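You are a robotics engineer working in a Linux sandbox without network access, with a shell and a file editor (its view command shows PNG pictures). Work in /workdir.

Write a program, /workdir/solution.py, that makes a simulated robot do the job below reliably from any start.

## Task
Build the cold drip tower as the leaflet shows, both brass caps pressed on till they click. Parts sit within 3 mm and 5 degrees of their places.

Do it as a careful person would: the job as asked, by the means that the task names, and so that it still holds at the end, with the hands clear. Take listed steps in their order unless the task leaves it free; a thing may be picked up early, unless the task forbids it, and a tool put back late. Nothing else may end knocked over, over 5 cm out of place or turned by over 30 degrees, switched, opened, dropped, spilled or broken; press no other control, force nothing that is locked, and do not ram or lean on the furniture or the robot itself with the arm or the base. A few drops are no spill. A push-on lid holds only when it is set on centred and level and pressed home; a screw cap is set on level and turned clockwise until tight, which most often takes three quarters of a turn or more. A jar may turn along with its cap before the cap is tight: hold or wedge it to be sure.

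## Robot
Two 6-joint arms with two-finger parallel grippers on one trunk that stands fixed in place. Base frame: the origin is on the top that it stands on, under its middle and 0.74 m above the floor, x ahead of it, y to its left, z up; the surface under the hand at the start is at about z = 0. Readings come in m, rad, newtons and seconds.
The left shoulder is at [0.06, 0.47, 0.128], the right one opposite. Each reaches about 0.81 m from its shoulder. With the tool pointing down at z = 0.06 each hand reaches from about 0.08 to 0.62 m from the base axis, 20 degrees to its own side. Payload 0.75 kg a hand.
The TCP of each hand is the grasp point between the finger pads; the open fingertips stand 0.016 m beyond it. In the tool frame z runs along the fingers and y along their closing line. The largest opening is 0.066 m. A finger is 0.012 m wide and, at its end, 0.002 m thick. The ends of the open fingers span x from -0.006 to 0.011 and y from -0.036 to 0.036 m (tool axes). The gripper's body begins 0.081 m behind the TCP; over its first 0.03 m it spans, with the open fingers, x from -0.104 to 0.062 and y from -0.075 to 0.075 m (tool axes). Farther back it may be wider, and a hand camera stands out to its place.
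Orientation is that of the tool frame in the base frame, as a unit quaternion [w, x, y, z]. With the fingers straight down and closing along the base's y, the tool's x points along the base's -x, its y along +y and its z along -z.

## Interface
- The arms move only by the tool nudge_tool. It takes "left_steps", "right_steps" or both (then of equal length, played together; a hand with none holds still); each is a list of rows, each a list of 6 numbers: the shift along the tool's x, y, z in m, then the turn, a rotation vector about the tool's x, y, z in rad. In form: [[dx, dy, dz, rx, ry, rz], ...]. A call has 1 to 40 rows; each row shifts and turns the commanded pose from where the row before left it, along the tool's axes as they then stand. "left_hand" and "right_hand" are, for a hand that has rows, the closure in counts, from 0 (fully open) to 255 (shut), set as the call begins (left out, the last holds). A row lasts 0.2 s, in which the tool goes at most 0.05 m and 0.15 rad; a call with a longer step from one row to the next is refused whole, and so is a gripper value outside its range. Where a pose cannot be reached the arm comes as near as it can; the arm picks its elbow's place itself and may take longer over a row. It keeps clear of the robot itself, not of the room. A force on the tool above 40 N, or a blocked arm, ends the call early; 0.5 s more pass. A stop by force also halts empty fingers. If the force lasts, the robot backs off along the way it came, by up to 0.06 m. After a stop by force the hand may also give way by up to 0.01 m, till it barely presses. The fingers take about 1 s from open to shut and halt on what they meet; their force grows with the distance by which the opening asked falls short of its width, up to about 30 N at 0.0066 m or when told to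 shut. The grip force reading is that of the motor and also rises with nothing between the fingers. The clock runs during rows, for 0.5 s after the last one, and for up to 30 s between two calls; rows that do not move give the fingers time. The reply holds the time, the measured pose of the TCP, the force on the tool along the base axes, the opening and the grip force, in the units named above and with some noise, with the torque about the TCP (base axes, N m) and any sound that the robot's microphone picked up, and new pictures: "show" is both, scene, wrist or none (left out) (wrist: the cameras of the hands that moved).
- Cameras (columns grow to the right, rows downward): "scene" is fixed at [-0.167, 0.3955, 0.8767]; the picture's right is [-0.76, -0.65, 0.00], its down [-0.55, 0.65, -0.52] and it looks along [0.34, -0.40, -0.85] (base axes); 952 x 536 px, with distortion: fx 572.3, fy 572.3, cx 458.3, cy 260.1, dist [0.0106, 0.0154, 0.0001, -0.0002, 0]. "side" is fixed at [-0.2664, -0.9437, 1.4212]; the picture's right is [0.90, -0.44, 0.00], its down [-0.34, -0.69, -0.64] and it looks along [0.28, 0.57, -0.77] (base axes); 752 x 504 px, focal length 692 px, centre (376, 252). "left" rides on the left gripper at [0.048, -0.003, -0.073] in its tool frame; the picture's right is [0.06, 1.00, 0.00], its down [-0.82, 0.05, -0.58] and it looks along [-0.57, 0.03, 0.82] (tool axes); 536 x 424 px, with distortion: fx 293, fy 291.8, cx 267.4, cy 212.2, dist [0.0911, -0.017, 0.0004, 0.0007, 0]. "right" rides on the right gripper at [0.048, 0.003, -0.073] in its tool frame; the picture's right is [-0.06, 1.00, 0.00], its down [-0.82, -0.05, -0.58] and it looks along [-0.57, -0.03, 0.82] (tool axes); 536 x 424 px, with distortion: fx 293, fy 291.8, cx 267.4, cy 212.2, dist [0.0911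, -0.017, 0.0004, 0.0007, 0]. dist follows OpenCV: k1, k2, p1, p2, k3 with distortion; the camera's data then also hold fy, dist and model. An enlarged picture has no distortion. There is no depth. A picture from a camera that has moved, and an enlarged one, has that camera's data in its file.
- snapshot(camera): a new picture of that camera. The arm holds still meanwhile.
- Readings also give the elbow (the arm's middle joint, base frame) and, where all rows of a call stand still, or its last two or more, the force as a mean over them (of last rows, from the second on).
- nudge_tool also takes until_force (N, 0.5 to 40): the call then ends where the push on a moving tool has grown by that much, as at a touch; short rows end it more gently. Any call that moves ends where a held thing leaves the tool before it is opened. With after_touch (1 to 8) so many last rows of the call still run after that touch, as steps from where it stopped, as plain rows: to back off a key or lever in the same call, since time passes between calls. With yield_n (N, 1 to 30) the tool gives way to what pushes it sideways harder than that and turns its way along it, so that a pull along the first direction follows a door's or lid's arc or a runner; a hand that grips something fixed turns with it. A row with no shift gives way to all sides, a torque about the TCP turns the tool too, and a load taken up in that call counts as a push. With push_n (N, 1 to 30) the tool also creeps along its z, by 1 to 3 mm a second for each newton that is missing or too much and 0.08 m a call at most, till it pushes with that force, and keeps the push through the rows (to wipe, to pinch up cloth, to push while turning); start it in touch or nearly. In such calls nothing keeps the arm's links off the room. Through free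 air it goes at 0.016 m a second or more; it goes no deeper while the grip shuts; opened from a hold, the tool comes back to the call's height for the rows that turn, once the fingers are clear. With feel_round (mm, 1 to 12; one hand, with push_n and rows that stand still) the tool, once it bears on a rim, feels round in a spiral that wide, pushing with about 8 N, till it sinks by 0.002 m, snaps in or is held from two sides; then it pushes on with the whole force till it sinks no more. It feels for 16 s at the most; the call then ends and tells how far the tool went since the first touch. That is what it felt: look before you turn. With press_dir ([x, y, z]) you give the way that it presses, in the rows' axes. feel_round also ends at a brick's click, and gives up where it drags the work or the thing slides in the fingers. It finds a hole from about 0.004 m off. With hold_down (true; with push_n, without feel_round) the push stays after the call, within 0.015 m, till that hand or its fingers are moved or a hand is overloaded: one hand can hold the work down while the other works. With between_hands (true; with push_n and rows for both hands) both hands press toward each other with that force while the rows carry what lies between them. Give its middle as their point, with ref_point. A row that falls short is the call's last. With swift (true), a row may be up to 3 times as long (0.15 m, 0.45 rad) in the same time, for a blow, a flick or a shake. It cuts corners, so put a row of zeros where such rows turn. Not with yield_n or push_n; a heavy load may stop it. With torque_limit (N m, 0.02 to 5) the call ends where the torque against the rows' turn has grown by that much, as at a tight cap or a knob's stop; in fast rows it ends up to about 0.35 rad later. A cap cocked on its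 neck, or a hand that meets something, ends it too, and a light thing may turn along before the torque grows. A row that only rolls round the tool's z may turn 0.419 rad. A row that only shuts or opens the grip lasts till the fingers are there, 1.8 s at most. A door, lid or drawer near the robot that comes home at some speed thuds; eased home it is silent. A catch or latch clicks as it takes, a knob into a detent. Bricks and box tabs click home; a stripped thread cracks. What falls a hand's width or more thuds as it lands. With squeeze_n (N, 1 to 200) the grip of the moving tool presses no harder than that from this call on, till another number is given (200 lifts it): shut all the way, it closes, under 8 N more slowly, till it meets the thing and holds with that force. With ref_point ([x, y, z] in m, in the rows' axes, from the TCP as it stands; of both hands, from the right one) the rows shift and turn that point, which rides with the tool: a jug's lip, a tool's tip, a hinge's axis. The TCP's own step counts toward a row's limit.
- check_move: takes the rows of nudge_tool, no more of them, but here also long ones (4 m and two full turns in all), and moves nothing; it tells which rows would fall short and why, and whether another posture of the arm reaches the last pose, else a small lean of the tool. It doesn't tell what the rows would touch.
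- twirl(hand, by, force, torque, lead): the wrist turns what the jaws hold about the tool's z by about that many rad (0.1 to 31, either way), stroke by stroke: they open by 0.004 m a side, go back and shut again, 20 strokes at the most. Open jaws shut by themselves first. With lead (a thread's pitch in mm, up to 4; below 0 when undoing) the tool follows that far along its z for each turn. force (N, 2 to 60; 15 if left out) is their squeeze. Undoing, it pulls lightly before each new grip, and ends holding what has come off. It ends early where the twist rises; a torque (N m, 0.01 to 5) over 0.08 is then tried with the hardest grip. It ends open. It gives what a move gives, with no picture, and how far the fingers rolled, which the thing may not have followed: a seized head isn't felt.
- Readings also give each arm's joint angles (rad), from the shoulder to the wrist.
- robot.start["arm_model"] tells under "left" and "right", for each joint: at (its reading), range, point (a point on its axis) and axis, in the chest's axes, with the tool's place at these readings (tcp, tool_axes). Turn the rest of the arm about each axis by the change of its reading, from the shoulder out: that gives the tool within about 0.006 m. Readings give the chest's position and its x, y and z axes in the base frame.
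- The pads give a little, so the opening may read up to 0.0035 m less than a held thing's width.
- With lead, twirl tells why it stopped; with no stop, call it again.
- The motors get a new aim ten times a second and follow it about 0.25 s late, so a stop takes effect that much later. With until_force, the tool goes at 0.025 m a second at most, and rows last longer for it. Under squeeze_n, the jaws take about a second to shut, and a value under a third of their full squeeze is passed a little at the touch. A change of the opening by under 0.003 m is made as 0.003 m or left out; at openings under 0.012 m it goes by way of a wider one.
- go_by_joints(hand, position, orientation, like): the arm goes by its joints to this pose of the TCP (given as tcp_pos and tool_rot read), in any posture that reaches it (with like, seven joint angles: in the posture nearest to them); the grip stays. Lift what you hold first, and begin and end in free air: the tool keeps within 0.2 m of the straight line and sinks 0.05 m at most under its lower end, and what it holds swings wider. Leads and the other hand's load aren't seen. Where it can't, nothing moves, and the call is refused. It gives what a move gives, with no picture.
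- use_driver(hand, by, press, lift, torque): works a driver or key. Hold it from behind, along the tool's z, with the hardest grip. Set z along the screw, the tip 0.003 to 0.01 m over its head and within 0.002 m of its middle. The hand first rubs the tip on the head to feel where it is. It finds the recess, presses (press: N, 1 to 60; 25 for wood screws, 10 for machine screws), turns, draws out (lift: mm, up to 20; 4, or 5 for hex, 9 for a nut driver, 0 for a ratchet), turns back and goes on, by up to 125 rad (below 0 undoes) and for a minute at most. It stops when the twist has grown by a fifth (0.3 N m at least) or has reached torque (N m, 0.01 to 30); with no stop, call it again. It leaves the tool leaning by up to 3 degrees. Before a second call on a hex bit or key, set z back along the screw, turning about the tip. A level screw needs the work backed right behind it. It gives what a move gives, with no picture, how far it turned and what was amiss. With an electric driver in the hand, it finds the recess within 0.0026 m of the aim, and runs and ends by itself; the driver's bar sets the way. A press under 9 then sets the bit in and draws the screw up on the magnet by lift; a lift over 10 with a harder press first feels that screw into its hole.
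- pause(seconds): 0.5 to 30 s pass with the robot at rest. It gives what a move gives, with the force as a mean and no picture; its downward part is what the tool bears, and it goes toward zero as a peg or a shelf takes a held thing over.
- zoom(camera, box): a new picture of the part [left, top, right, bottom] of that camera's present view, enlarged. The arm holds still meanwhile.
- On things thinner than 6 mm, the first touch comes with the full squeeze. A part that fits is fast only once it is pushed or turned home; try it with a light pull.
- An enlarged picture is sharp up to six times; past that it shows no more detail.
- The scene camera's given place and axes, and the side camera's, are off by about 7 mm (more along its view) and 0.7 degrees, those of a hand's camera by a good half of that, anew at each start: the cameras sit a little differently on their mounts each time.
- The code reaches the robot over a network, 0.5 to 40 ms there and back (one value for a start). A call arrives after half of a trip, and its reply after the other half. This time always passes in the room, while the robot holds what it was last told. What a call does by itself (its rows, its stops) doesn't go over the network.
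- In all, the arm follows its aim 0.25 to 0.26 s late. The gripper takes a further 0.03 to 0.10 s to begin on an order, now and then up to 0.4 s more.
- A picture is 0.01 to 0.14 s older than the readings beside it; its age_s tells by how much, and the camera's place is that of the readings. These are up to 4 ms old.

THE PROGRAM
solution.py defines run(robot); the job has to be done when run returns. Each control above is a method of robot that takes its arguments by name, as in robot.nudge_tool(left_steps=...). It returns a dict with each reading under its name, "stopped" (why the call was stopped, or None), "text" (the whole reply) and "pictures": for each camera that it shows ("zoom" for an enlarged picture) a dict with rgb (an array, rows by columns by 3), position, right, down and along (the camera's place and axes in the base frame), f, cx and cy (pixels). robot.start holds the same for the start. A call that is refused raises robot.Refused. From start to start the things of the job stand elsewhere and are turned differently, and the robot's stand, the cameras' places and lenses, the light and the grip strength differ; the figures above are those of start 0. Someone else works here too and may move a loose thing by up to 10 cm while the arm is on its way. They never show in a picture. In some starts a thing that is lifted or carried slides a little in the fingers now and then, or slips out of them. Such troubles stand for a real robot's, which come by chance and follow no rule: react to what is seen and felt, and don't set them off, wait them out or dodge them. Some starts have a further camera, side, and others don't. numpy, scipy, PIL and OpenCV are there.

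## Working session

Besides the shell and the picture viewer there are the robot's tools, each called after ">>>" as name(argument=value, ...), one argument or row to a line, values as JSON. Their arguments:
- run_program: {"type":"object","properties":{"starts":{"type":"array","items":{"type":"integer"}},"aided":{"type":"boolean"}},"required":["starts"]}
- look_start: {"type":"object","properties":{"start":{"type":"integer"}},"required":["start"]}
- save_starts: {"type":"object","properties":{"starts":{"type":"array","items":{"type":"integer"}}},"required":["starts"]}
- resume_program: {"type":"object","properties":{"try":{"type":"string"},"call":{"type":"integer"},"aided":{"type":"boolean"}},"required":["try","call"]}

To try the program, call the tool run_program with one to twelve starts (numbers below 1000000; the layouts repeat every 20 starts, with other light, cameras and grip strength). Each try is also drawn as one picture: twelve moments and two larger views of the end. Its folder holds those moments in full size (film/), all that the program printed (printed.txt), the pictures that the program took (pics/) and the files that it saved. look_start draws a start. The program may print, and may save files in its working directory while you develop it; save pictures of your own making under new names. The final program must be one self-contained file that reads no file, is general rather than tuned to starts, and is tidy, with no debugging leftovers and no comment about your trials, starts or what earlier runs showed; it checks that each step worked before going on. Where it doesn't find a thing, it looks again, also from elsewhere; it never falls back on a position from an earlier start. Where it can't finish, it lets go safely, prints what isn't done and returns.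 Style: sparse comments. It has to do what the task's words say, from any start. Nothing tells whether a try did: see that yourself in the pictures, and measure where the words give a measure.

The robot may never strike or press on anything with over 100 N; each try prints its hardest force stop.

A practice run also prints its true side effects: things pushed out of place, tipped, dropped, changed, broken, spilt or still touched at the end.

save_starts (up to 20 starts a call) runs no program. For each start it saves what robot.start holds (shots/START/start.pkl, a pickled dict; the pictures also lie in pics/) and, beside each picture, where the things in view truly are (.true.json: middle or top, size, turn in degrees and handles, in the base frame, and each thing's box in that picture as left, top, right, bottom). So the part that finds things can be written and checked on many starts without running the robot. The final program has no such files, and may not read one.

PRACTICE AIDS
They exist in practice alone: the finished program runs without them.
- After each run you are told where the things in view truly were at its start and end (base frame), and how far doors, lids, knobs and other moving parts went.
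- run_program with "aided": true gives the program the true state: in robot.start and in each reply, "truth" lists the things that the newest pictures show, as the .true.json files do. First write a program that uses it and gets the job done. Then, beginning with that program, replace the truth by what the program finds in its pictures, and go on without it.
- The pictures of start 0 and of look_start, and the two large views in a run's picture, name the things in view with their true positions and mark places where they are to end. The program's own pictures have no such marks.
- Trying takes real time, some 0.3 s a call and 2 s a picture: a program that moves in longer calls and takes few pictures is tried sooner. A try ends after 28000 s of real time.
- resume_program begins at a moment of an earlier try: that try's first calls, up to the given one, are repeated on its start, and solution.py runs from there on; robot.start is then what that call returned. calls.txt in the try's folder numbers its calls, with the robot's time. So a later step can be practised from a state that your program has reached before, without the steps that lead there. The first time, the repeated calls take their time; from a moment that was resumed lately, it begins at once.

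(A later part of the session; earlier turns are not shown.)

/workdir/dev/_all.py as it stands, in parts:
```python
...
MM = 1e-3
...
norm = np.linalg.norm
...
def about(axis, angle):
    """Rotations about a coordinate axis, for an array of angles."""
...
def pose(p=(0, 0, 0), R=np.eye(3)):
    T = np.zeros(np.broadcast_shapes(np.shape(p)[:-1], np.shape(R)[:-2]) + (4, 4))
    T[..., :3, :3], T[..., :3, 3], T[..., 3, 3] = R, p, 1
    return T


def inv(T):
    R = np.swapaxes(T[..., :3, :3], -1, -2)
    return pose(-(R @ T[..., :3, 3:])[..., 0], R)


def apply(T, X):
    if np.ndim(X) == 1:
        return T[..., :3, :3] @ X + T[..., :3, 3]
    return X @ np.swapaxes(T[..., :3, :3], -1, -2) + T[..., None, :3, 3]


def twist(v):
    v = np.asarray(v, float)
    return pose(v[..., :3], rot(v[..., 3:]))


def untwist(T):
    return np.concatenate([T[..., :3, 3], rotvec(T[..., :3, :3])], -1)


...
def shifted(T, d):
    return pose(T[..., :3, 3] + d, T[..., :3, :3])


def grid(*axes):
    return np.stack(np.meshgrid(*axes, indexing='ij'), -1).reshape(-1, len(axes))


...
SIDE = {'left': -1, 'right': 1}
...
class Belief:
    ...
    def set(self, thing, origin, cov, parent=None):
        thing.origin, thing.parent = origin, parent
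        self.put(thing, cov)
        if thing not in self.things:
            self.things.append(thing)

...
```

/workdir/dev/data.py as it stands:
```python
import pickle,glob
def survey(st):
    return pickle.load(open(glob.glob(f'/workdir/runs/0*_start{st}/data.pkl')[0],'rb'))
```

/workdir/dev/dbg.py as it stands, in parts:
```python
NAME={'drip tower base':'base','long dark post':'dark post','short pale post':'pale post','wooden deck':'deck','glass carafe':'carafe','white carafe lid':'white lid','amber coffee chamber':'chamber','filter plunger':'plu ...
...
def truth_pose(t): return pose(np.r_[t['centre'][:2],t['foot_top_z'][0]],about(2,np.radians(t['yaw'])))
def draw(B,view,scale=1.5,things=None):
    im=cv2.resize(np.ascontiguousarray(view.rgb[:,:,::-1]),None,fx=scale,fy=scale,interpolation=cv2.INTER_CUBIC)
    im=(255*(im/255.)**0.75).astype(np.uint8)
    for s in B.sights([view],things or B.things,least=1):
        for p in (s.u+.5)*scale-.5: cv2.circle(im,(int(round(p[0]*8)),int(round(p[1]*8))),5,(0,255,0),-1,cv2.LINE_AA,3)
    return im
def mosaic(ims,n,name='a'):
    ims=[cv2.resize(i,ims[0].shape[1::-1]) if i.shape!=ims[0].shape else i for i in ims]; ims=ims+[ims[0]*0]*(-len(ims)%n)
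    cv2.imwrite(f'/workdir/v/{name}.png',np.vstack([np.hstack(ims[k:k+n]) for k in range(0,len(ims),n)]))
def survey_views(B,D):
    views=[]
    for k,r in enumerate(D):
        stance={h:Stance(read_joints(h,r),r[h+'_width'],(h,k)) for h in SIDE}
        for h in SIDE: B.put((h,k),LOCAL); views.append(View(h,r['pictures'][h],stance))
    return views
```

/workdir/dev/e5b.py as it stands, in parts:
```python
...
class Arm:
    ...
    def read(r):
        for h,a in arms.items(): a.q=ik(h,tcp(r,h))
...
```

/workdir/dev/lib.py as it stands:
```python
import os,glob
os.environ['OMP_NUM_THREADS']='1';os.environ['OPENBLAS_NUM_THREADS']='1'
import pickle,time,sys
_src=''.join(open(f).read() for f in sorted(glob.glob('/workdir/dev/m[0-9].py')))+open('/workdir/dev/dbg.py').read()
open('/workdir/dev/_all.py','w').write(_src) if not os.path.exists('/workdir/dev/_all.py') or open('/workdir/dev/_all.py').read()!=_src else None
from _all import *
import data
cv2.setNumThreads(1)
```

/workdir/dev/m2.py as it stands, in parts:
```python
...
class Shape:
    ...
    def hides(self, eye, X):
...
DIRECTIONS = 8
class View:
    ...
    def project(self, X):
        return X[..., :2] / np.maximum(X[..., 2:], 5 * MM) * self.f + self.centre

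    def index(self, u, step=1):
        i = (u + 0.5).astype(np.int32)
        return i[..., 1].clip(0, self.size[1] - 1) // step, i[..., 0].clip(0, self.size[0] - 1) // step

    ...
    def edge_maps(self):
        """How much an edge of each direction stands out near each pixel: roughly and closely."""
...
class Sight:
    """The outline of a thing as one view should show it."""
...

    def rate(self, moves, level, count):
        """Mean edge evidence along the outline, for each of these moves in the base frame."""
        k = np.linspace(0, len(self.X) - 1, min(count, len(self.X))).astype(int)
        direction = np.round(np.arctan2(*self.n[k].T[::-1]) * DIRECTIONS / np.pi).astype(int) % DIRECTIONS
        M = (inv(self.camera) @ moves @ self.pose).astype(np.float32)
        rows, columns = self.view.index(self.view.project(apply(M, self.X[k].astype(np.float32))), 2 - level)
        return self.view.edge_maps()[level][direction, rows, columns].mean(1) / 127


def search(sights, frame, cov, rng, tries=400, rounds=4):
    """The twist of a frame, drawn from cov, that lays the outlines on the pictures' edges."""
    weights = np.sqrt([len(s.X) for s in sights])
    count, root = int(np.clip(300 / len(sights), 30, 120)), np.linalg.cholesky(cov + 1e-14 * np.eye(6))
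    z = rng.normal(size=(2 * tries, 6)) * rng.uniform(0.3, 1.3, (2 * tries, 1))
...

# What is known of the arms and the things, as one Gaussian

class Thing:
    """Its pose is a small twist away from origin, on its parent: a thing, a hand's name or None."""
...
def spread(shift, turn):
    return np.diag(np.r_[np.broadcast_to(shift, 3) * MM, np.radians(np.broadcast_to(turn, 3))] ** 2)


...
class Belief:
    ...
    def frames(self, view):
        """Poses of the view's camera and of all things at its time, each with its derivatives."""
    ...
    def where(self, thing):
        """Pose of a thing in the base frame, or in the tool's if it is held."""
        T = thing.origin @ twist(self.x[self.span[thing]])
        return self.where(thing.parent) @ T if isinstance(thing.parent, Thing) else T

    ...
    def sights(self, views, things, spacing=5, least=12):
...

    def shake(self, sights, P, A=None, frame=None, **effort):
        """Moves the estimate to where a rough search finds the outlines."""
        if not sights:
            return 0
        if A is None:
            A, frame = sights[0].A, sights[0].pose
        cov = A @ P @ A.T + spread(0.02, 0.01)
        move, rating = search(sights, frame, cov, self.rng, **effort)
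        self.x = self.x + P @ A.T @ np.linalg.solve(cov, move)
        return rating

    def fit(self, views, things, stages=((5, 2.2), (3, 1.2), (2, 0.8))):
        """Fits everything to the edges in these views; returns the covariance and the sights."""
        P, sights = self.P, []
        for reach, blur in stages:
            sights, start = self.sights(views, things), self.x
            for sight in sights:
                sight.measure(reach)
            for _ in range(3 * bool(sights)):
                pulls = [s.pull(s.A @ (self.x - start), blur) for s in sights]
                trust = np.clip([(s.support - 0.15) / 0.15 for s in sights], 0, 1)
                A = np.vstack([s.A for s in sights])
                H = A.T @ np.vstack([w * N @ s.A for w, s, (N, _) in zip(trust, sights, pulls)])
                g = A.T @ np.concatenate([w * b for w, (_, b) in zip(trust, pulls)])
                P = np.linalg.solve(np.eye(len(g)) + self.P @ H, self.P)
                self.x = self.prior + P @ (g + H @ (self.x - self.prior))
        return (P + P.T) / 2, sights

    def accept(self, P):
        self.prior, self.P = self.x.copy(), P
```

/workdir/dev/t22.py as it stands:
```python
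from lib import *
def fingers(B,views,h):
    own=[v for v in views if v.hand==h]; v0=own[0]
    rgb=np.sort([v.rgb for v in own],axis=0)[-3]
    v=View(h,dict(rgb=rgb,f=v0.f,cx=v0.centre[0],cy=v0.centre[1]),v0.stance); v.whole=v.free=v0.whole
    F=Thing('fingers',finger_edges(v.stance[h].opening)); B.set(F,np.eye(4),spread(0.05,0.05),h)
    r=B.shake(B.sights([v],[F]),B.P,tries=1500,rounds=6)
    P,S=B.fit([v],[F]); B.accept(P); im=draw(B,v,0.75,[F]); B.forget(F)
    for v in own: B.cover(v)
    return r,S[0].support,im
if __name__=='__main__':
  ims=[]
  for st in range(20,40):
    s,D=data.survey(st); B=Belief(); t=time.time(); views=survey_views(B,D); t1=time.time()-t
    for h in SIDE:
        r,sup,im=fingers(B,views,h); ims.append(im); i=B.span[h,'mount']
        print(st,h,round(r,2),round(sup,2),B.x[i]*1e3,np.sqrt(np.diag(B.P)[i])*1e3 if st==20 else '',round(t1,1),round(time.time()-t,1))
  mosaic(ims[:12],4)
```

View /workdir/v/a.png

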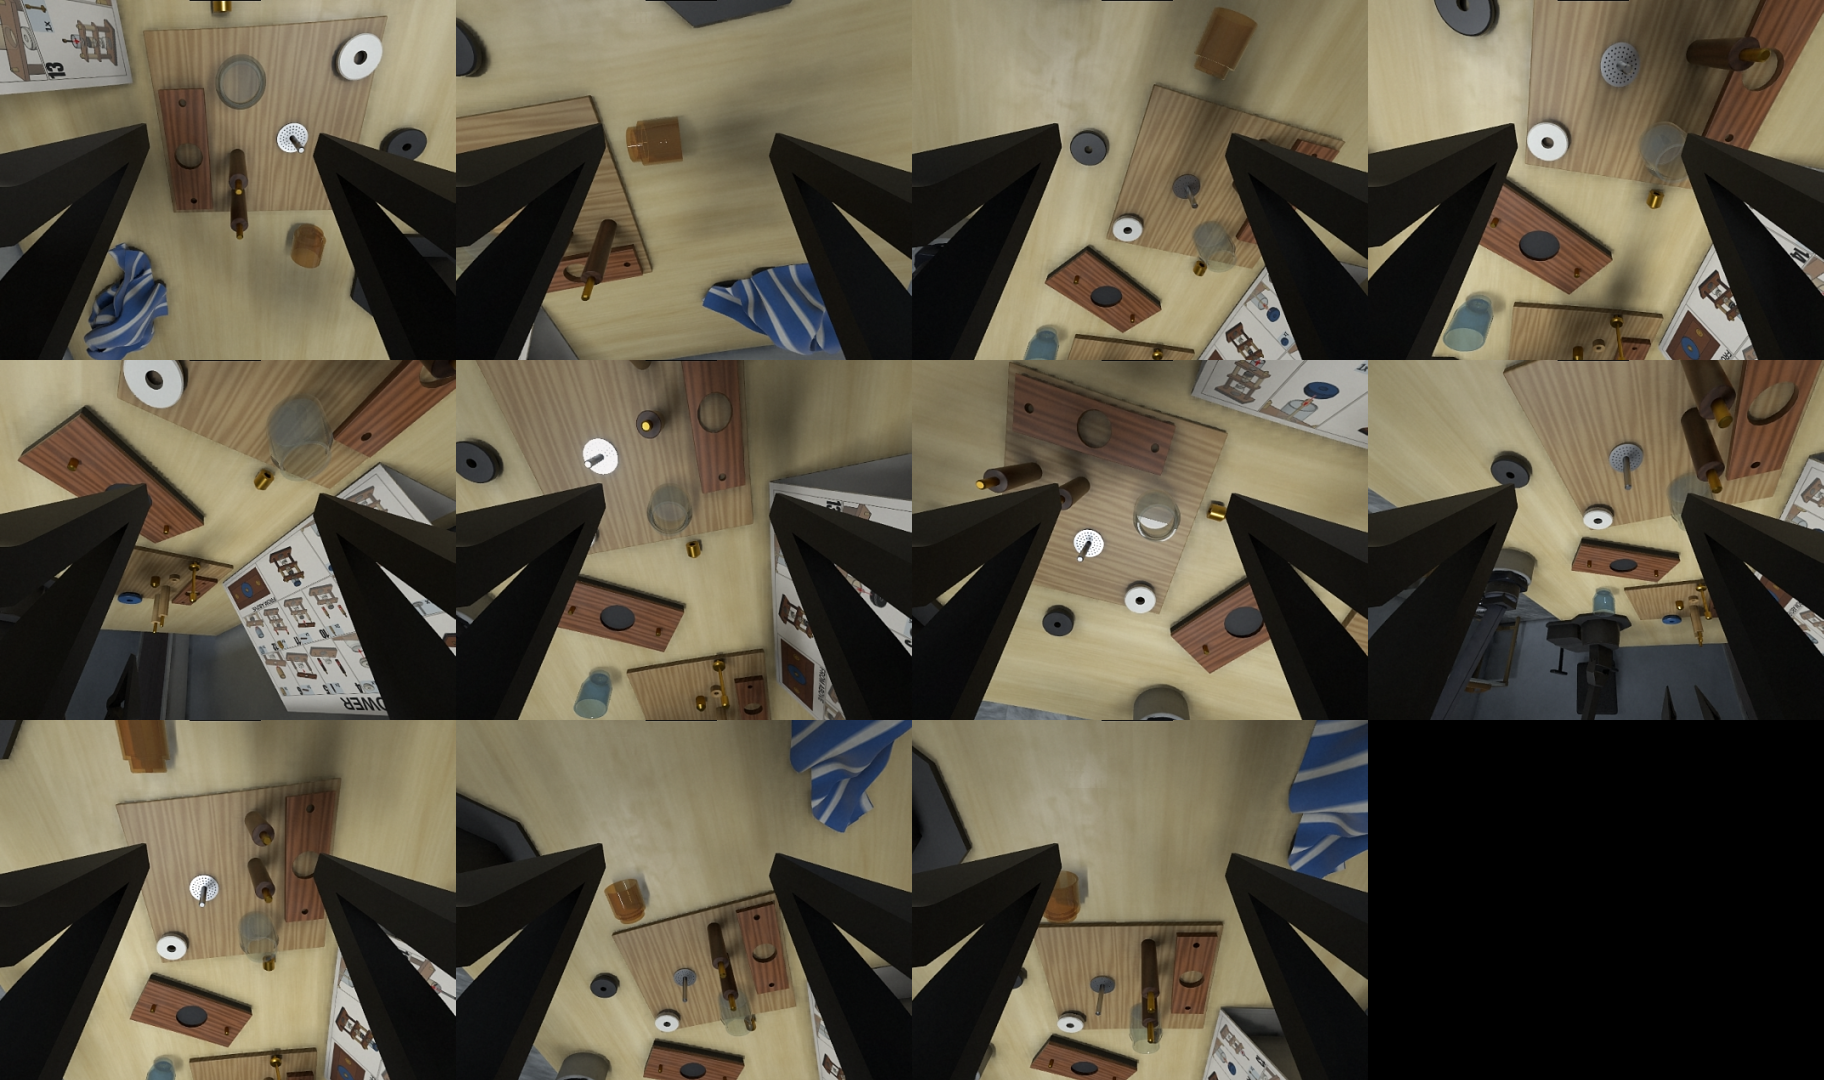

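```bash
cd /workdir/dev; python - <<'E'
s=open('m2.py').read()
a=s.index('    def rate(self, moves'); b=s.index('# What is known of the arms')
s=s[:a]+'''    def rate(self, moves, level, count):
        """Mean edge evidence along the outline, for each of these twists of the thing."""
        k = np.linspace(0, len(self.X) - 1, min(count, len(self.X))).astype(int)
        direction = np.round(np.arctan2(*self.n[k].T[::-1]) * DIRECTIONS / np.pi).astype(int) % DIRECTIONS
        rows, columns = self.view.index(self.moved(moves, self.X[k]), 2 - level)
        return self.view.edge_maps()[level][direction, rows, columns].mean(1) / 127

    def moved(self, moves, X):
        M = inv(self.camera) @ self.pose @ twist(moves)
        return self.view.project(apply(M.astype(np.float32), X.astype(np.float32)))


'''+s[b:]
a=s.index('    def shake(self'); b=s.index('    def fit(self')
s=s[:a]+'''    def shake(self, sights, P, tries=300, rounds=4, rate=Sight.rate):
        """Moves the estimate to where a random search within P finds the outlines; returns their rating."""
        if not sights:
            return 0
        weights = np.sqrt([len(s.X) for s in sights])
        weights, count = weights / weights.sum(), int(np.clip(300 / len(sights), 30, 120))
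        G = np.vstack([np.linalg.qr(s.J, 'r') @ s.A * np.sqrt(w / len(s.X)) for w, s in zip(weights, sights)])
        values, vectors = np.linalg.eigh(G @ P @ G.T)
        pixels = np.sqrt(np.maximum(values[-9:], 1e-3))
        basis = P @ G.T @ vectors[:, -9:] / pixels
        z = self.rng.normal(size=(2 * tries, len(pixels))) * self.rng.uniform(0.3, 1.3, (2 * tries, 1))
        z[0] = 0
        for k in range(rounds):
            rating = weights @ [rate(s, z @ (s.A @ basis).T, int(k >= rounds / 2), count) for s in sights]
            order = np.argsort(0.002 * (z ** 2).sum(1) - rating)
            top = z[order[:max(24 >> k, 4)]]
            z = top[np.arange(tries) % len(top)]
            stride = 0.4 * (1 + pixels[-1] * 0.7 ** k) ** self.rng.uniform(size=(tries, 1))
            z[len(top):] += (self.rng.normal(size=z.shape) / np.hypot(2, pixels / stride))[len(top):]
        self.x = self.x + basis @ top[0]
        return rating[order[0]]

'''+s[b:]
open('m2.py','w').write(s)
E
cat > t24.py <<'E'
from lib import *
from t22 import fingers
# redness bootstrap test
def prep(st):
    s,D=data.survey(st); B=Belief(); views=survey_views(B,D)
    for h in SIDE:
        r,sup,im=fingers(B,views,h)
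        if sup<0.85: print('fingers',st,h,sup)
        own=[v for v in views if v.hand==h]
        px=np.concatenate([v.rgb[::6,::6][v.free[::6,::6]] for v in own]).astype(float)
        lum=px.sum(1); px=px[(lum>np.percentile(lum,50))&(lum<np.percentile(lum,90))]
        white=np.median(px,0)
        for v in own: v.white=white
    return s,B,views
def feats(v):
    c=np.log((cv2.resize(v.rgb,None,fx=.5,fy=.5,interpolation=cv2.INTER_AREA).astype(np.float32)/v.white.astype(np.float32))+0.06)
    return np.dstack([c.mean(-1),c[...,0]-c[...,1],c[...,2]-c[...,1]])
if __name__=='__main__':
  ims=[]
  for st in range(20,40):
    s,B,views=prep(st)
    print(st,views[0].white,views[1].white)
    for v in views[10:12]:
        ims.append(np.clip(cv2.resize(v.rgb,None,fx=.42,fy=.42,interpolation=cv2.INTER_AREA)/v.white*[190,175,130],0,255).astype(np.uint8)[:,:,::-1])
  mosaic(ims,8)
E
time python t24.py
```

```text
20 [150. 135. 106.] [150. 134. 105.]
21 [176. 164. 118.] [152. 139. 101.]
22 [156. 146. 114.] [151. 144. 116.]
23 [174. 159. 117.] [152. 134.  99.]
24 [150. 130.  98.] [135. 126.  98.]
25 [166. 144. 104.] [148. 129.  92.]
26 [162. 150. 113.] [149. 140. 107.]
27 [165. 157. 121.] [172. 161. 122.]
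28 [154. 146. 113.] [144. 128.  98.]
29 [160. 149. 115.] [162. 153. 120.]
30 [185. 170. 132.] [179. 161. 122.]
31 [151. 138. 107.] [156. 146. 116.]
32 [173. 155. 115.] [166. 152. 116.]
33 [151. 140. 109.] [163. 147. 110.]
34 [162. 151. 117.] [155. 148. 119.]
35 [179. 169. 128.] [176. 158. 120.]
36 [157. 143. 104.] [140. 121.  88.]
37 [144. 129.  94.] [147. 132.  98.]
38 [168. 157. 128.] [165. 156. 128.]
39 [163. 153. 120.] [160. 140. 105.]
real	0m45.200s
user	0m34.049s
sys	0m1.408s
```

View /workdir/v/a.png

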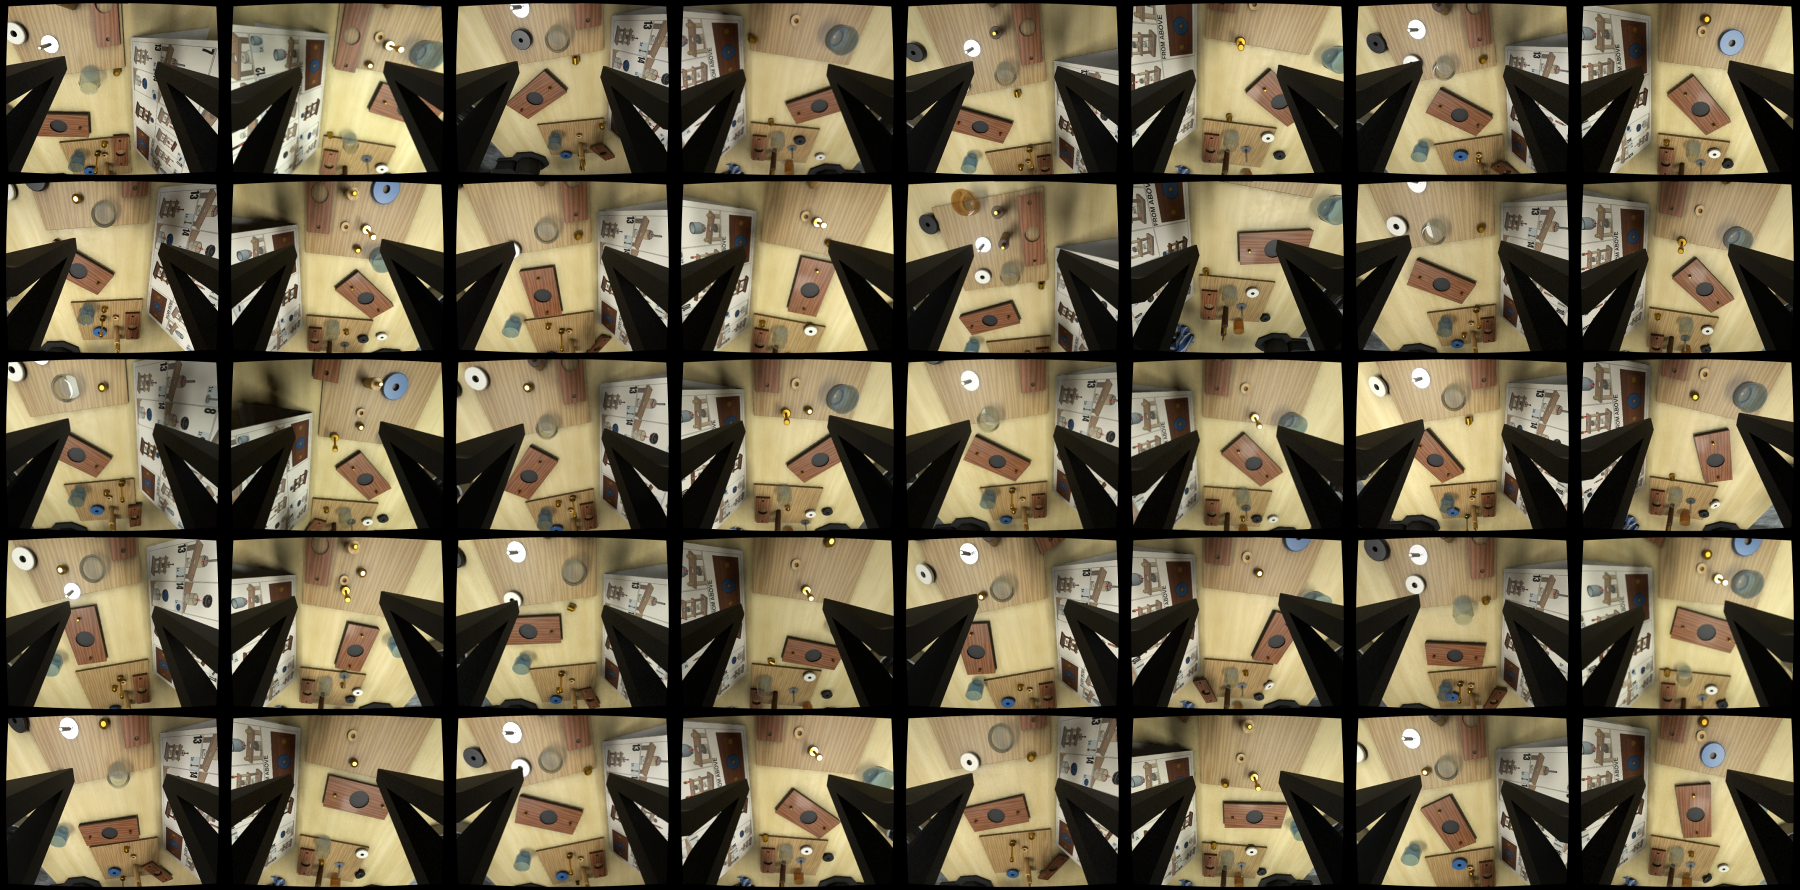

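```bash
cd /workdir/dev; cat > t25.py <<'E'
from lib import *
from t24 import prep,feats
spots=grid(np.arange(-120,121,16),np.arange(-72,73,16))*MM
ins=(abs(spots)<[0.1,0.05]).all(1)&(norm(spots,axis=1)>0.027)
W=np.where(ins,1/ins.sum(),-1/(~ins).sum())/2; spots=np.c_[spots,np.full(len(spots),0.018)]
def patch(s,moves,level,count):
    return s.view.red[s.view.index(s.moved(moves,spots),2)]@W
def boot(B,views):
    for v in views:
        f=feats(v); red=np.clip((f[...,1]-0.2)/0.05,-1,1)*v.free[::2,::2]
        v.red=cv2.GaussianBlur(red.astype(np.float32),(0,0),2)
    base=Thing('base'); best=None
    for yaw in (0,np.pi/2):
        B.x=B.prior.copy()
        B.set(base,pose([0.27,-0.02,0],about(2,yaw)),spread([70,70,0],[0,0,35]))
        r=B.shake(B.sights(views,[base]),B.P,tries=400,rounds=8,rate=patch)
        if best is None or r>best[0]: best=r,B.where(base),B.x.copy()
    B.x=best[2]; B.set(base,best[1],spread([20,20,0],[0,0,8]))
    r1=B.shake(B.sights(views,[base]),B.P/4,tries=300,rounds=6,rate=patch)
    r2=B.shake(B.sights(views,[base]),B.P/16,tries=300,rounds=6)
    P,S=B.fit(views,[base],((8,3.5),(5,2.2),(3,1.2),(2,0.8)))
    return base,P,S,(best[0],r1,r2)
if __name__=='__main__':
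  for st in range(20,40):
    s,B,views=prep(st); t=time.time()
    base,P,S,r=boot(B,views)
    e=untwist(inv(truth_pose(s['truth'][0]))@B.where(base)); e[5]=(e[5]+np.pi/2)%np.pi-np.pi/2
    print(st,np.array(r),e[[0,1,5]]*1e3,np.sort([x.support for x in S])[:8],len(S),round(time.time()-t,1))
    pickle.dump((B.x,P,base.origin),open(f'/tmp/boot{st}.pkl','wb'))
E
time python t25.py
```

```text
20 [0.46 0.49 0.25] [ 1.26 -1.25 -1.52] [0.5  0.52 0.53 0.56 0.61 0.61 0.65 0.66] 17 6.3
21 [0.65 0.64 0.24] [ 0.62  3.46 -1.06] [0.54 0.54 0.58 0.58 0.59 0.59 0.6  0.6 ] 20 6.6
22 [0.57 0.59 0.31] [ 2.28 -1.21 10.01] [0.61 0.65 0.66 0.66 0.66 0.67 0.67 0.7 ] 17 5.3
23 [0.61 0.63 0.25] [-1.29 -1.18 -3.2 ] [0.55 0.56 0.61 0.61 0.62 0.63 0.63 0.63] 20 9.2
24 [0.62 0.62 0.25] [ 0.72  1.17 -0.41] [0.56 0.61 0.62 0.63 0.63 0.63 0.66 0.67] 17 7.2
25 [0.56 0.59 0.25] [ -3.08   0.46 -10.65] [0.61 0.63 0.63 0.65 0.65 0.65 0.66 0.66] 20 7.2
26 [0.46 0.52 0.27] [ 2.7  -6.79  3.47] [0.61 0.62 0.62 0.63 0.64 0.7  0.7  0.71] 18 5.9
27 [0.65 0.65 0.29] [-2.49  2.24  0.28] [0.59 0.61 0.61 0.63 0.63 0.64 0.64 0.66] 20 9.7
28 [0.62 0.62 0.26] [-3.96 -4.07  1.49] [0.49 0.57 0.57 0.58 0.58 0.59 0.59 0.6 ] 18 7.7
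29 [0.57 0.58 0.21] [-0.91  3.09 -1.2 ] [0.24 0.52 0.56 0.56 0.57 0.57 0.58 0.58] 20 6.8
30 [0.64 0.63 0.24] [ -1.68   1.04 -11.68] [0.52 0.53 0.53 0.53 0.54 0.56 0.56 0.56] 20 7.6
31 [0.66 0.64 0.25] [ 3.22  2.53 -6.26] [0.44 0.55 0.56 0.58 0.58 0.6  0.62 0.62] 20 9.2
32 [0.59 0.61 0.28] [-2.28 -2.29  9.19] [0.59 0.6  0.65 0.65 0.68 0.68 0.68 0.69] 19 7.6
33 [0.59 0.63 0.29] [-1.15 -0.97 -3.25] [0.63 0.65 0.65 0.66 0.67 0.68 0.68 0.69] 17 4.9
34 [0.61 0.59 0.25] [-3.04 -2.64 -0.  ] [0.46 0.54 0.56 0.56 0.56 0.6  0.61 0.62] 20 9.0
35 [0.6  0.6  0.26] [-2.42 -2.69 -7.13] [0.61 0.61 0.62 0.62 0.64 0.64 0.65 0.66] 17 6.7
36 [0.58 0.58 0.27] [-1.93  0.98 -8.46] [0.64 0.64 0.65 0.66 0.66 0.69 0.69 0.71] 17 5.9
37 [0.65 0.64 0.27] [ 2.25  4.06 -3.46] [0.53 0.54 0.55 0.58 0.59 0.6  0.61 0.61] 20 6.7
38 [0.65 0.63 0.26] [-2.91  1.66  6.86] [0.54 0.65 0.66 0.66 0.66 0.66 0.66 0.68] 20 5.4
39 [0.6  0.61 0.26] [ 0.89 -2.78 -3.59] [0.59 0.59 0.6  0.6  0.61 0.64 0.64 0.65] 20 8.0
real	3m4.300s
user	2m29.504s
sys	0m1.903s
```

```bash
cd /workdir/dev; cat > t26.py <<'E'
from lib import *
from t24 import prep,feats
def load(st):
    s,B,views=prep(st)
    x,P,o=pickle.load(open(f'/tmp/boot{st}.pkl','rb'))
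    base=Thing('base'); B.set(base,o,spread(0,0)); B.x=x; B.accept(P)
    return s,B,views,base
def boards(B,views):
    out=[]
    for h,side in SIDE.items():
        b=Thing('board'); B.set(b,pose([0.32,-0.26*side,0]),spread([40,50,0],[0,0,1.5]))
        own=[v for v in views if v.hand==h]
        r=B.shake(B.sights(own,[b]),B.P,tries=800,rounds=6)
        P,S=B.fit(views,[b]); out.append((b,r,np.mean([x.support for x in S])))
        B.accept(P)
    return out
if __name__=='__main__':
  for st in range(20,40):
    s,B,views,base=load(st); t=time.time()
    o=boards(B,views)
    print(st,[(np.round([r,sup],2),untwist(B.where(b))[[0,1,5]]*1e3) for b,r,sup in o],round(time.time()-t,1))
    pickle.dump(B,open(f'/tmp/B{st}.pkl','wb'))
    if st==22: mosaic([draw(B,v,0.85) for v in views[::2]],4)
E
time python t26.py
```

```text
20 [(array([0.26, 0.63]), array([291.49, 238.05,  -1.34])), (array([0.18, 0.57]), array([ 290.  , -283.17,   -5.05]))] 4.1
21 [(array([0.28, 0.62]), array([341.83, 237.86,  -2.1 ])), (array([0.24, 0.6 ]), array([ 339.97, -282.71,   -2.71]))] 4.4
22 [(array([0.27, 0.68]), array([337.96, 191.72,   0.41])), (array([0.17, 0.62]), array([ 339.25, -328.79,    2.35]))] 4.2
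23 [(array([0.28, 0.67]), array([334.19, 242.6 ,   3.34])), (array([0.25, 0.61]), array([ 335.49, -278.54,    1.19]))] 6.8
24 [(array([0.25, 0.64]), array([336.74, 289.12,  -2.32])), (array([0.27, 0.64]), array([ 335.59, -231.66,   -1.71]))] 5.1
25 [(array([0.25, 0.62]), array([339.58, 237.99,  -8.33])), (array([0.21, 0.55]), array([ 334.97, -282.73,   -9.06]))] 4.6
26 [(array([0.22, 0.64]), array([331.91, 148.1 ,  10.63])), (array([0.12, 0.47]), array([ 273.8 , -373.11,   12.45]))] 6.2
27 [(array([0.26, 0.62]), array([340.75, 235.86, -10.39])), (array([0.24, 0.64]), array([ 335.4 , -285.44,   -9.24]))] 6.3
28 [(array([0.23, 0.61]), array([285.55, 291.46,  -1.96])), (array([0.25, 0.61]), array([ 284.23, -229.49,   -3.32]))] 6.1
29 [(array([0.26, 0.61]), array([335.59, 240.88,  -1.26])), (array([0.27, 0.65]), array([ 331.9 , -278.35,   29.32]))] 3.9
30 [(array([0.26, 0.61]), array([340.45, 237.53,  -9.46])), (array([0.18, 0.56]), array([ 335.21, -283.54,   -9.53]))] 3.6
31 [(array([0.24, 0.6 ]), array([341.24, 249.87,  38.63])), (array([0.28, 0.67]), array([ 344.59, -279.54,    1.01]))] 4.7
32 [(array([0.21, 0.57]), array([338.38, 289.85,   2.68])), (array([0.27, 0.64]), array([ 339.13, -230.82,    2.82]))] 6.4
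33 [(array([0.23, 0.56]), array([337.42, 242.75,   1.72])), (array([0.25, 0.68]), array([ 337.2 , -278.28,   -0.64]))] 6.3
34 [(array([0.22, 0.56]), array([338.83, 244.29,   2.26])), (array([0.27, 0.67]), array([ 340.35, -276.49,    2.62]))] 3.8
35 [(array([0.25, 0.58]), array([335.15, 235.55,  -3.96])), (array([0.19, 0.52]), array([ 332.44, -285.24,   -5.8 ]))] 4.9
36 [(array([0.24, 0.6 ]), array([341.36, 236.56,  -1.32])), (array([0.2, 0.6]), array([ 340.4 , -284.13,   -2.7 ]))] 5.6
37 [(array([0.24, 0.6 ]), array([340.95, 243.18,   1.22])), (array([0.28, 0.63]), array([ 340.87, -277.9 ,   -1.29]))] 6.3
38 [(array([0.21, 0.56]), array([333.96, 289.55,   3.65])), (array([0.25, 0.58]), array([ 335.9 , -221.67,   14.94]))] 3.6
39 [(array([0.27, 0.63]), array([337.86, 245.18,   6.21])), (array([0.26, 0.62]), array([ 341.12, -275.53,    6.98]))] 3.7
real	2m23.932s
user	1m52.245s
sys	0m1.457s
```

View /workdir/v/a.png

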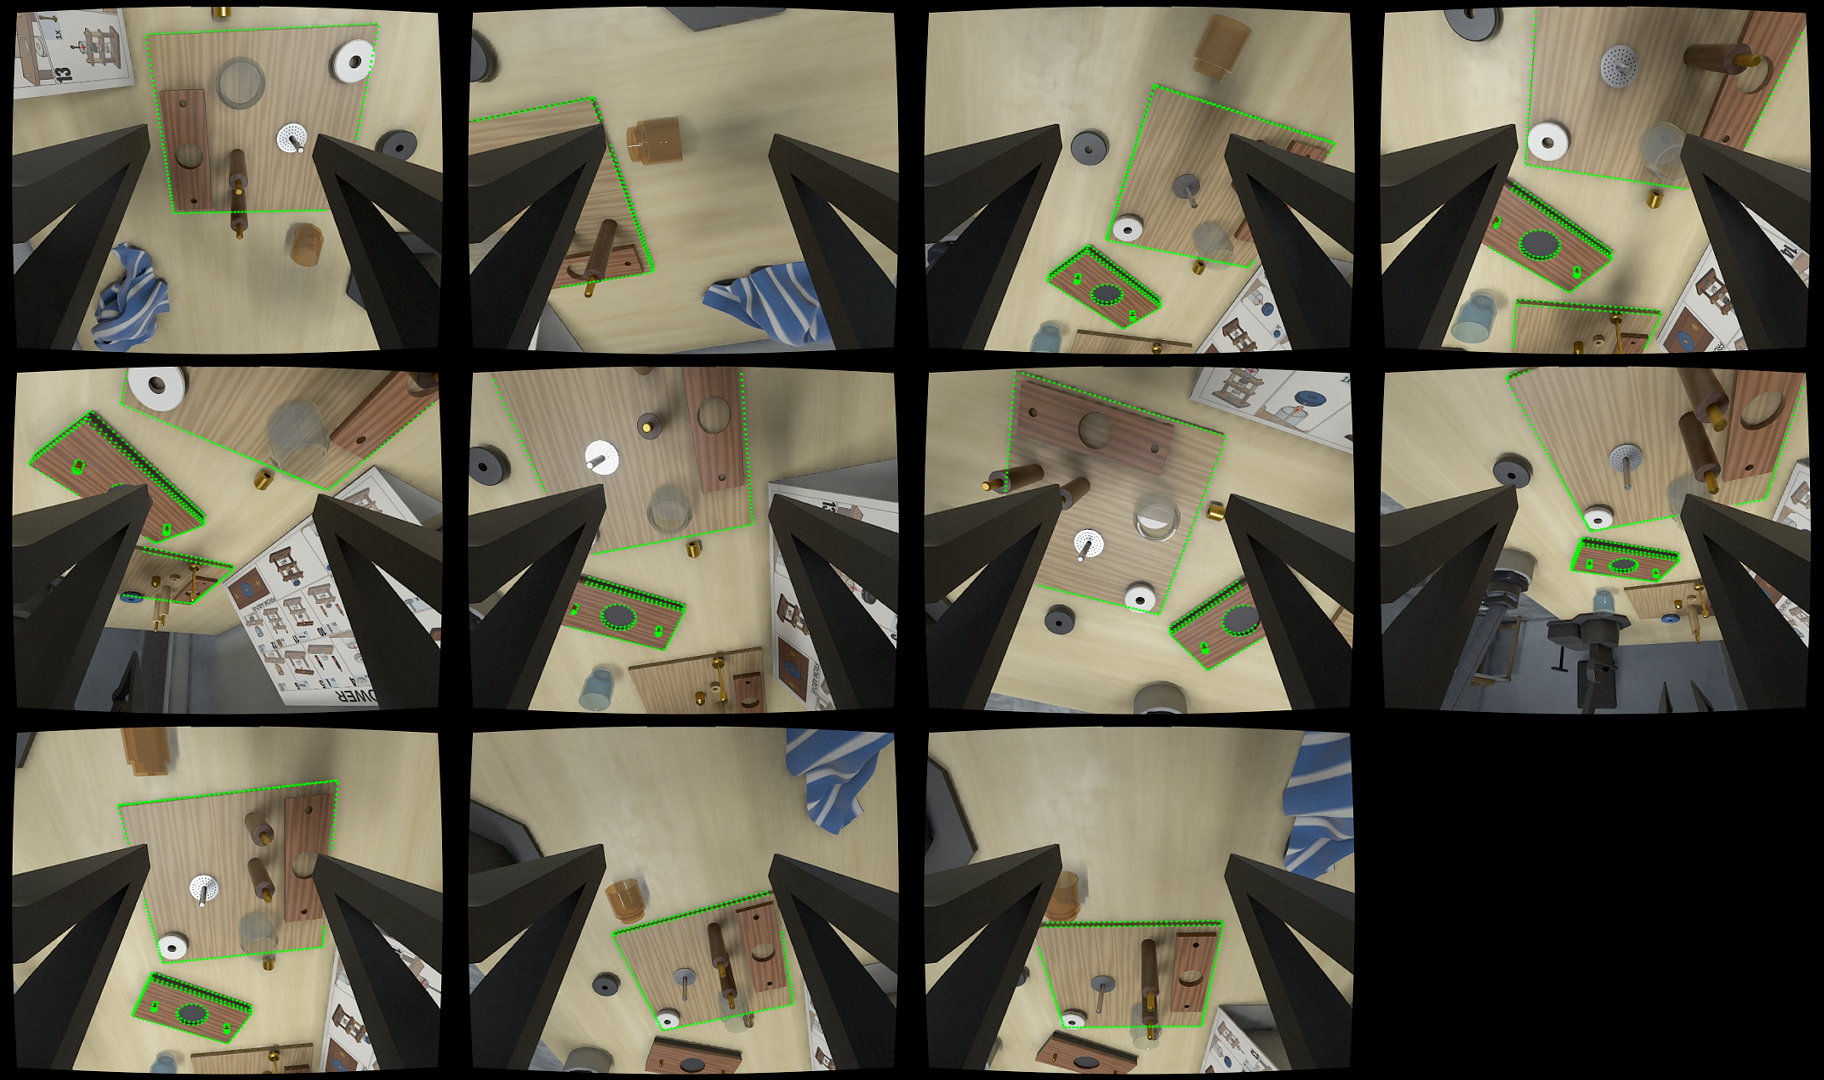

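```bash
cd /workdir/dev; cat > t27.py <<'E'
from lib import *
from t24 import prep,feats
def load(st):
    s,B0,views=prep(st); B=pickle.load(open(f'/tmp/B{st}.pkl','rb')); return s,B,views
if __name__=='__main__':
  out={}
  for st in range(20,40):
    if st==26: continue
    s,B,views=load(st); t=time.time()
    e=B.where(B.things[0])[:3,3]-truth_pose(s['truth'][0])[:3,3]
    parts=[]
    for tr in s['truth'][1:]:
        if tr['tilt']>1: continue
        th=Thing(NAME[tr['name']]); B.set(th,shifted(truth_pose(tr),e),spread([3,3,0.3],[0.1,0.1,1])); parts.append(th)
    rs=[B.shake(B.sights(views,[th]),B.P,tries=100) for th in parts]
    P,S=B.fit(views,B.things); B.accept(P)
    print(st,' '.join(f'{th.kind[:7]} {r:.2f}/{np.mean([x.support for x in S if x.thing is th]):.2f}' for th,r in zip(parts,rs)),round(time.time()-t,1),flush=True)
    for v in views:
        f=feats(v); (cam,_),found=B.frames(v)
        uv=grid(np.arange(0,536,4),np.arange(0,424,4)); uv=uv[v.free[uv[:,1],uv[:,0]]]
        rays=np.c_[(uv+.5-v.centre)/v.f,np.ones(len(uv))]@cam[:3,:3].T; eye=cam[:3,3]
        X=eye+rays*(-eye[2]/np.minimum(rays[:,2:],-1e-3))
        ok=(X[:,0]>0.08)&(X[:,0]<0.46)&(abs(X[:,1])<0.5)&(norm(X-eye,axis=1)<0.5)
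        X,uv=X[ok],uv[ok]; lab=np.full(len(X),'table',object)
        for th in sorted(B.things,key=lambda t:(t.kind!='board',t.kind not in('deck','base'),-norm(found[t][0][:3,3]-eye))):
            b=inv(found[th][0]); lab[th.shape.hides(apply(b,eye),apply(b,X))]=th.kind
        F=f[uv[:,1]//2,uv[:,0]//2]
        for k in set(lab):
            a=F[lab==k]; out.setdefault(k,[]).append(a[::max(1,len(a)//150)])
  pickle.dump({k:np.concatenate(v) for k,v in out.items()},open('/workdir/dev/colours.pkl','wb'))
E
time python t27.py | cut -c1-260 | head -8; cat > t28.py <<'E'
from lib import *
C=pickle.load(open('colours.pkl','rb')); ims=[]
for k,a in sorted(C.items()):
    print(k,len(a),np.percentile(a,[10,50,90],axis=0).T.round(2).tolist())
    row=[]
    for (i,j,rng) in ((1,2,[[-.6,.6],[-.7,.9]]),(0,2,[[-2.6,.8],[-.7,.9]])):
        H=np.histogram2d(a[:,j],a[:,i],bins=110,range=rng[::-1])[0][::-1]
        im=cv2.applyColorMap((255*(H/H.max())**.4).astype(np.uint8),cv2.COLORMAP_INFERNO); im=cv2.resize(im,(220,220),interpolation=0)
        cv2.drawMarker(im,(int(220*-rng[0][0]/np.ptp(rng[0])),int(220*rng[1][1]/np.ptp(rng[1]))),(0,255,0),0,10); row.append(im)
    im=np.hstack(row); cv2.putText(im,k,(5,15),0,.6,(255,255,255)); ims.append(im)
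mosaic(ims,4)
E
python t28.py
```

```text
20 dark po 0.37/0.66 pale po 0.27/0.53 deck 0.30/0.73 dark po 0.40/0.75 pale po 0.32/0.57 deck 0.28/0.69 white l 0.37/0.63 chamber 0.23/0.46 plunger 0.42/0.72 black l 0.37/0.67 glass 0.22/0.41 needle 0.33/0.50 blue li 0.36/0.56 cap 0.38/0.64 10.8
21 dark po 0.38/0.72 pale po 0.28/0.57 deck 0.31/0.75 dark po 0.37/0.68 pale po 0.28/0.57 carafe 0.16/0.32 white l 0.37/0.54 chamber 0.26/0.43 plunger 0.40/0.71 black l 0.37/0.65 glass 0.22/0.42 needle 0.35/0.60 blue li 0.36/0.58 9.0
22 dark po 0.37/0.72 pale po 0.33/0.67 deck 0.29/0.76 dark po 0.39/0.73 pale po 0.32/0.62 deck 0.32/0.75 carafe 0.17/0.34 white l 0.39/0.67 plunger 0.40/0.71 black l 0.37/0.64 glass 0.23/0.43 needle 0.36/0.60 blue li 0.40/0.64 9.2
23 dark po 0.37/0.66 pale po 0.30/0.59 deck 0.31/0.78 dark po 0.41/0.75 pale po 0.32/0.64 carafe 0.15/0.33 white l 0.40/0.66 plunger 0.41/0.74 glass 0.26/0.44 needle 0.39/0.63 blue li 0.39/0.68 cap 0.35/0.61 9.1
24 dark po 0.40/0.71 pale po 0.33/0.60 deck 0.33/0.78 dark po 0.39/0.72 pale po 0.33/0.59 deck 0.30/0.74 carafe 0.17/0.35 white l 0.35/0.59 plunger 0.42/0.73 black l 0.40/0.68 glass 0.23/0.42 needle 0.32/0.56 blue li 0.38/0.65 cap 0.41/0.70 10.3
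25 dark po 0.35/0.66 pale po 0.28/0.57 deck 0.29/0.72 dark po 0.37/0.71 pale po 0.29/0.55 carafe 0.18/0.32 white l 0.40/0.65 plunger 0.43/0.70 glass 0.24/0.43 needle 0.34/0.56 blue li 0.39/0.63 cap 0.34/0.60 8.7
27 dark po 0.37/0.69 pale po 0.29/0.64 deck 0.33/0.74 dark po 0.39/0.71 pale po 0.32/0.64 deck 0.32/0.79 carafe 0.18/0.34 white l 0.39/0.66 chamber 0.23/0.46 plunger 0.39/0.70 black l 0.38/0.65 glass 0.22/0.46 needle 0.33/0.58 blue li 0.39/0.65 cap 0.40/0.69 8
28 dark po 0.39/0.68 pale po 0.32/0.61 deck 0.31/0.70 dark po 0.36/0.65 pale po 0.33/0.64 carafe 0.16/0.34 white l 0.38/0.62 plunger 0.42/0.67 black l 0.35/0.60 glass 0.23/0.40 needle 0.32/0.55 blue li 0.38/0.66 cap 0.40/0.67 8.6
base 50354 [[-1.14, -0.48, -0.18], [0.0, 0.23, 0.31], [-0.15, -0.04, 0.18]]
black lid 7744 [[-1.26, -0.7, -0.32], [-0.09, -0.07, 0.0], [0.04, 0.24, 0.26]]
blue lid 15460 [[-1.11, -0.37, 0.03], [-0.45, -0.3, -0.18], [0.39, 0.5, 0.6]]
board 66899 [[-0.7, -0.21, -0.01], [0.04, 0.08, 0.12], [-0.14, -0.06, 0.02]]
cap 2497 [[-1.44, -1.07, -0.52], [0.14, 0.22, 0.33], [-1.28, -0.87, -0.39]]
carafe 24958 [[-0.53, -0.32, -0.09], [-0.04, -0.0, 0.05], [-0.07, 0.03, 0.11]]
chamber 10638 [[-0.97, -0.74, -0.49], [0.14, 0.24, 0.32], [-0.53, -0.33, -0.17]]
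dark post 20289 [[-1.67, -1.28, -0.81], [0.12, 0.21, 0.3], [-0.5, -0.23, 0.04]]
deck 58914 [[-1.18, -0.71, -0.49], [0.21, 0.28, 0.33], [-0.22, -0.1, -0.0]]
glass 22543 [[-0.57, -0.31, -0.04], [-0.21, -0.14, -0.05], [0.08, 0.15, 0.25]]
needle 5627 [[-1.55, -1.01, 0.17], [0.03, 0.22, 0.33], [-1.23, -0.8, -0.22]]
pale post 18084 [[-1.22, -0.75, -0.24], [0.08, 0.15, 0.25], [-0.67, -0.27, -0.12]]
plunger 9338 [[-0.78, -0.08, 0.59], [-0.1, -0.07, 0.03], [0.07, 0.24, 0.28]]
table 65261 [[-0.24, 0.12, 0.26], [-0.02, -0.0, 0.02], [-0.06, -0.01, 0.05]]
white lid 9272 [[-0.29, 0.37, 0.47], [-0.08, -0.07, -0.02], [0.11, 0.22, 0.24]]
real	3m38.130s
user	3m5.287s
sys	0m2.476s
```

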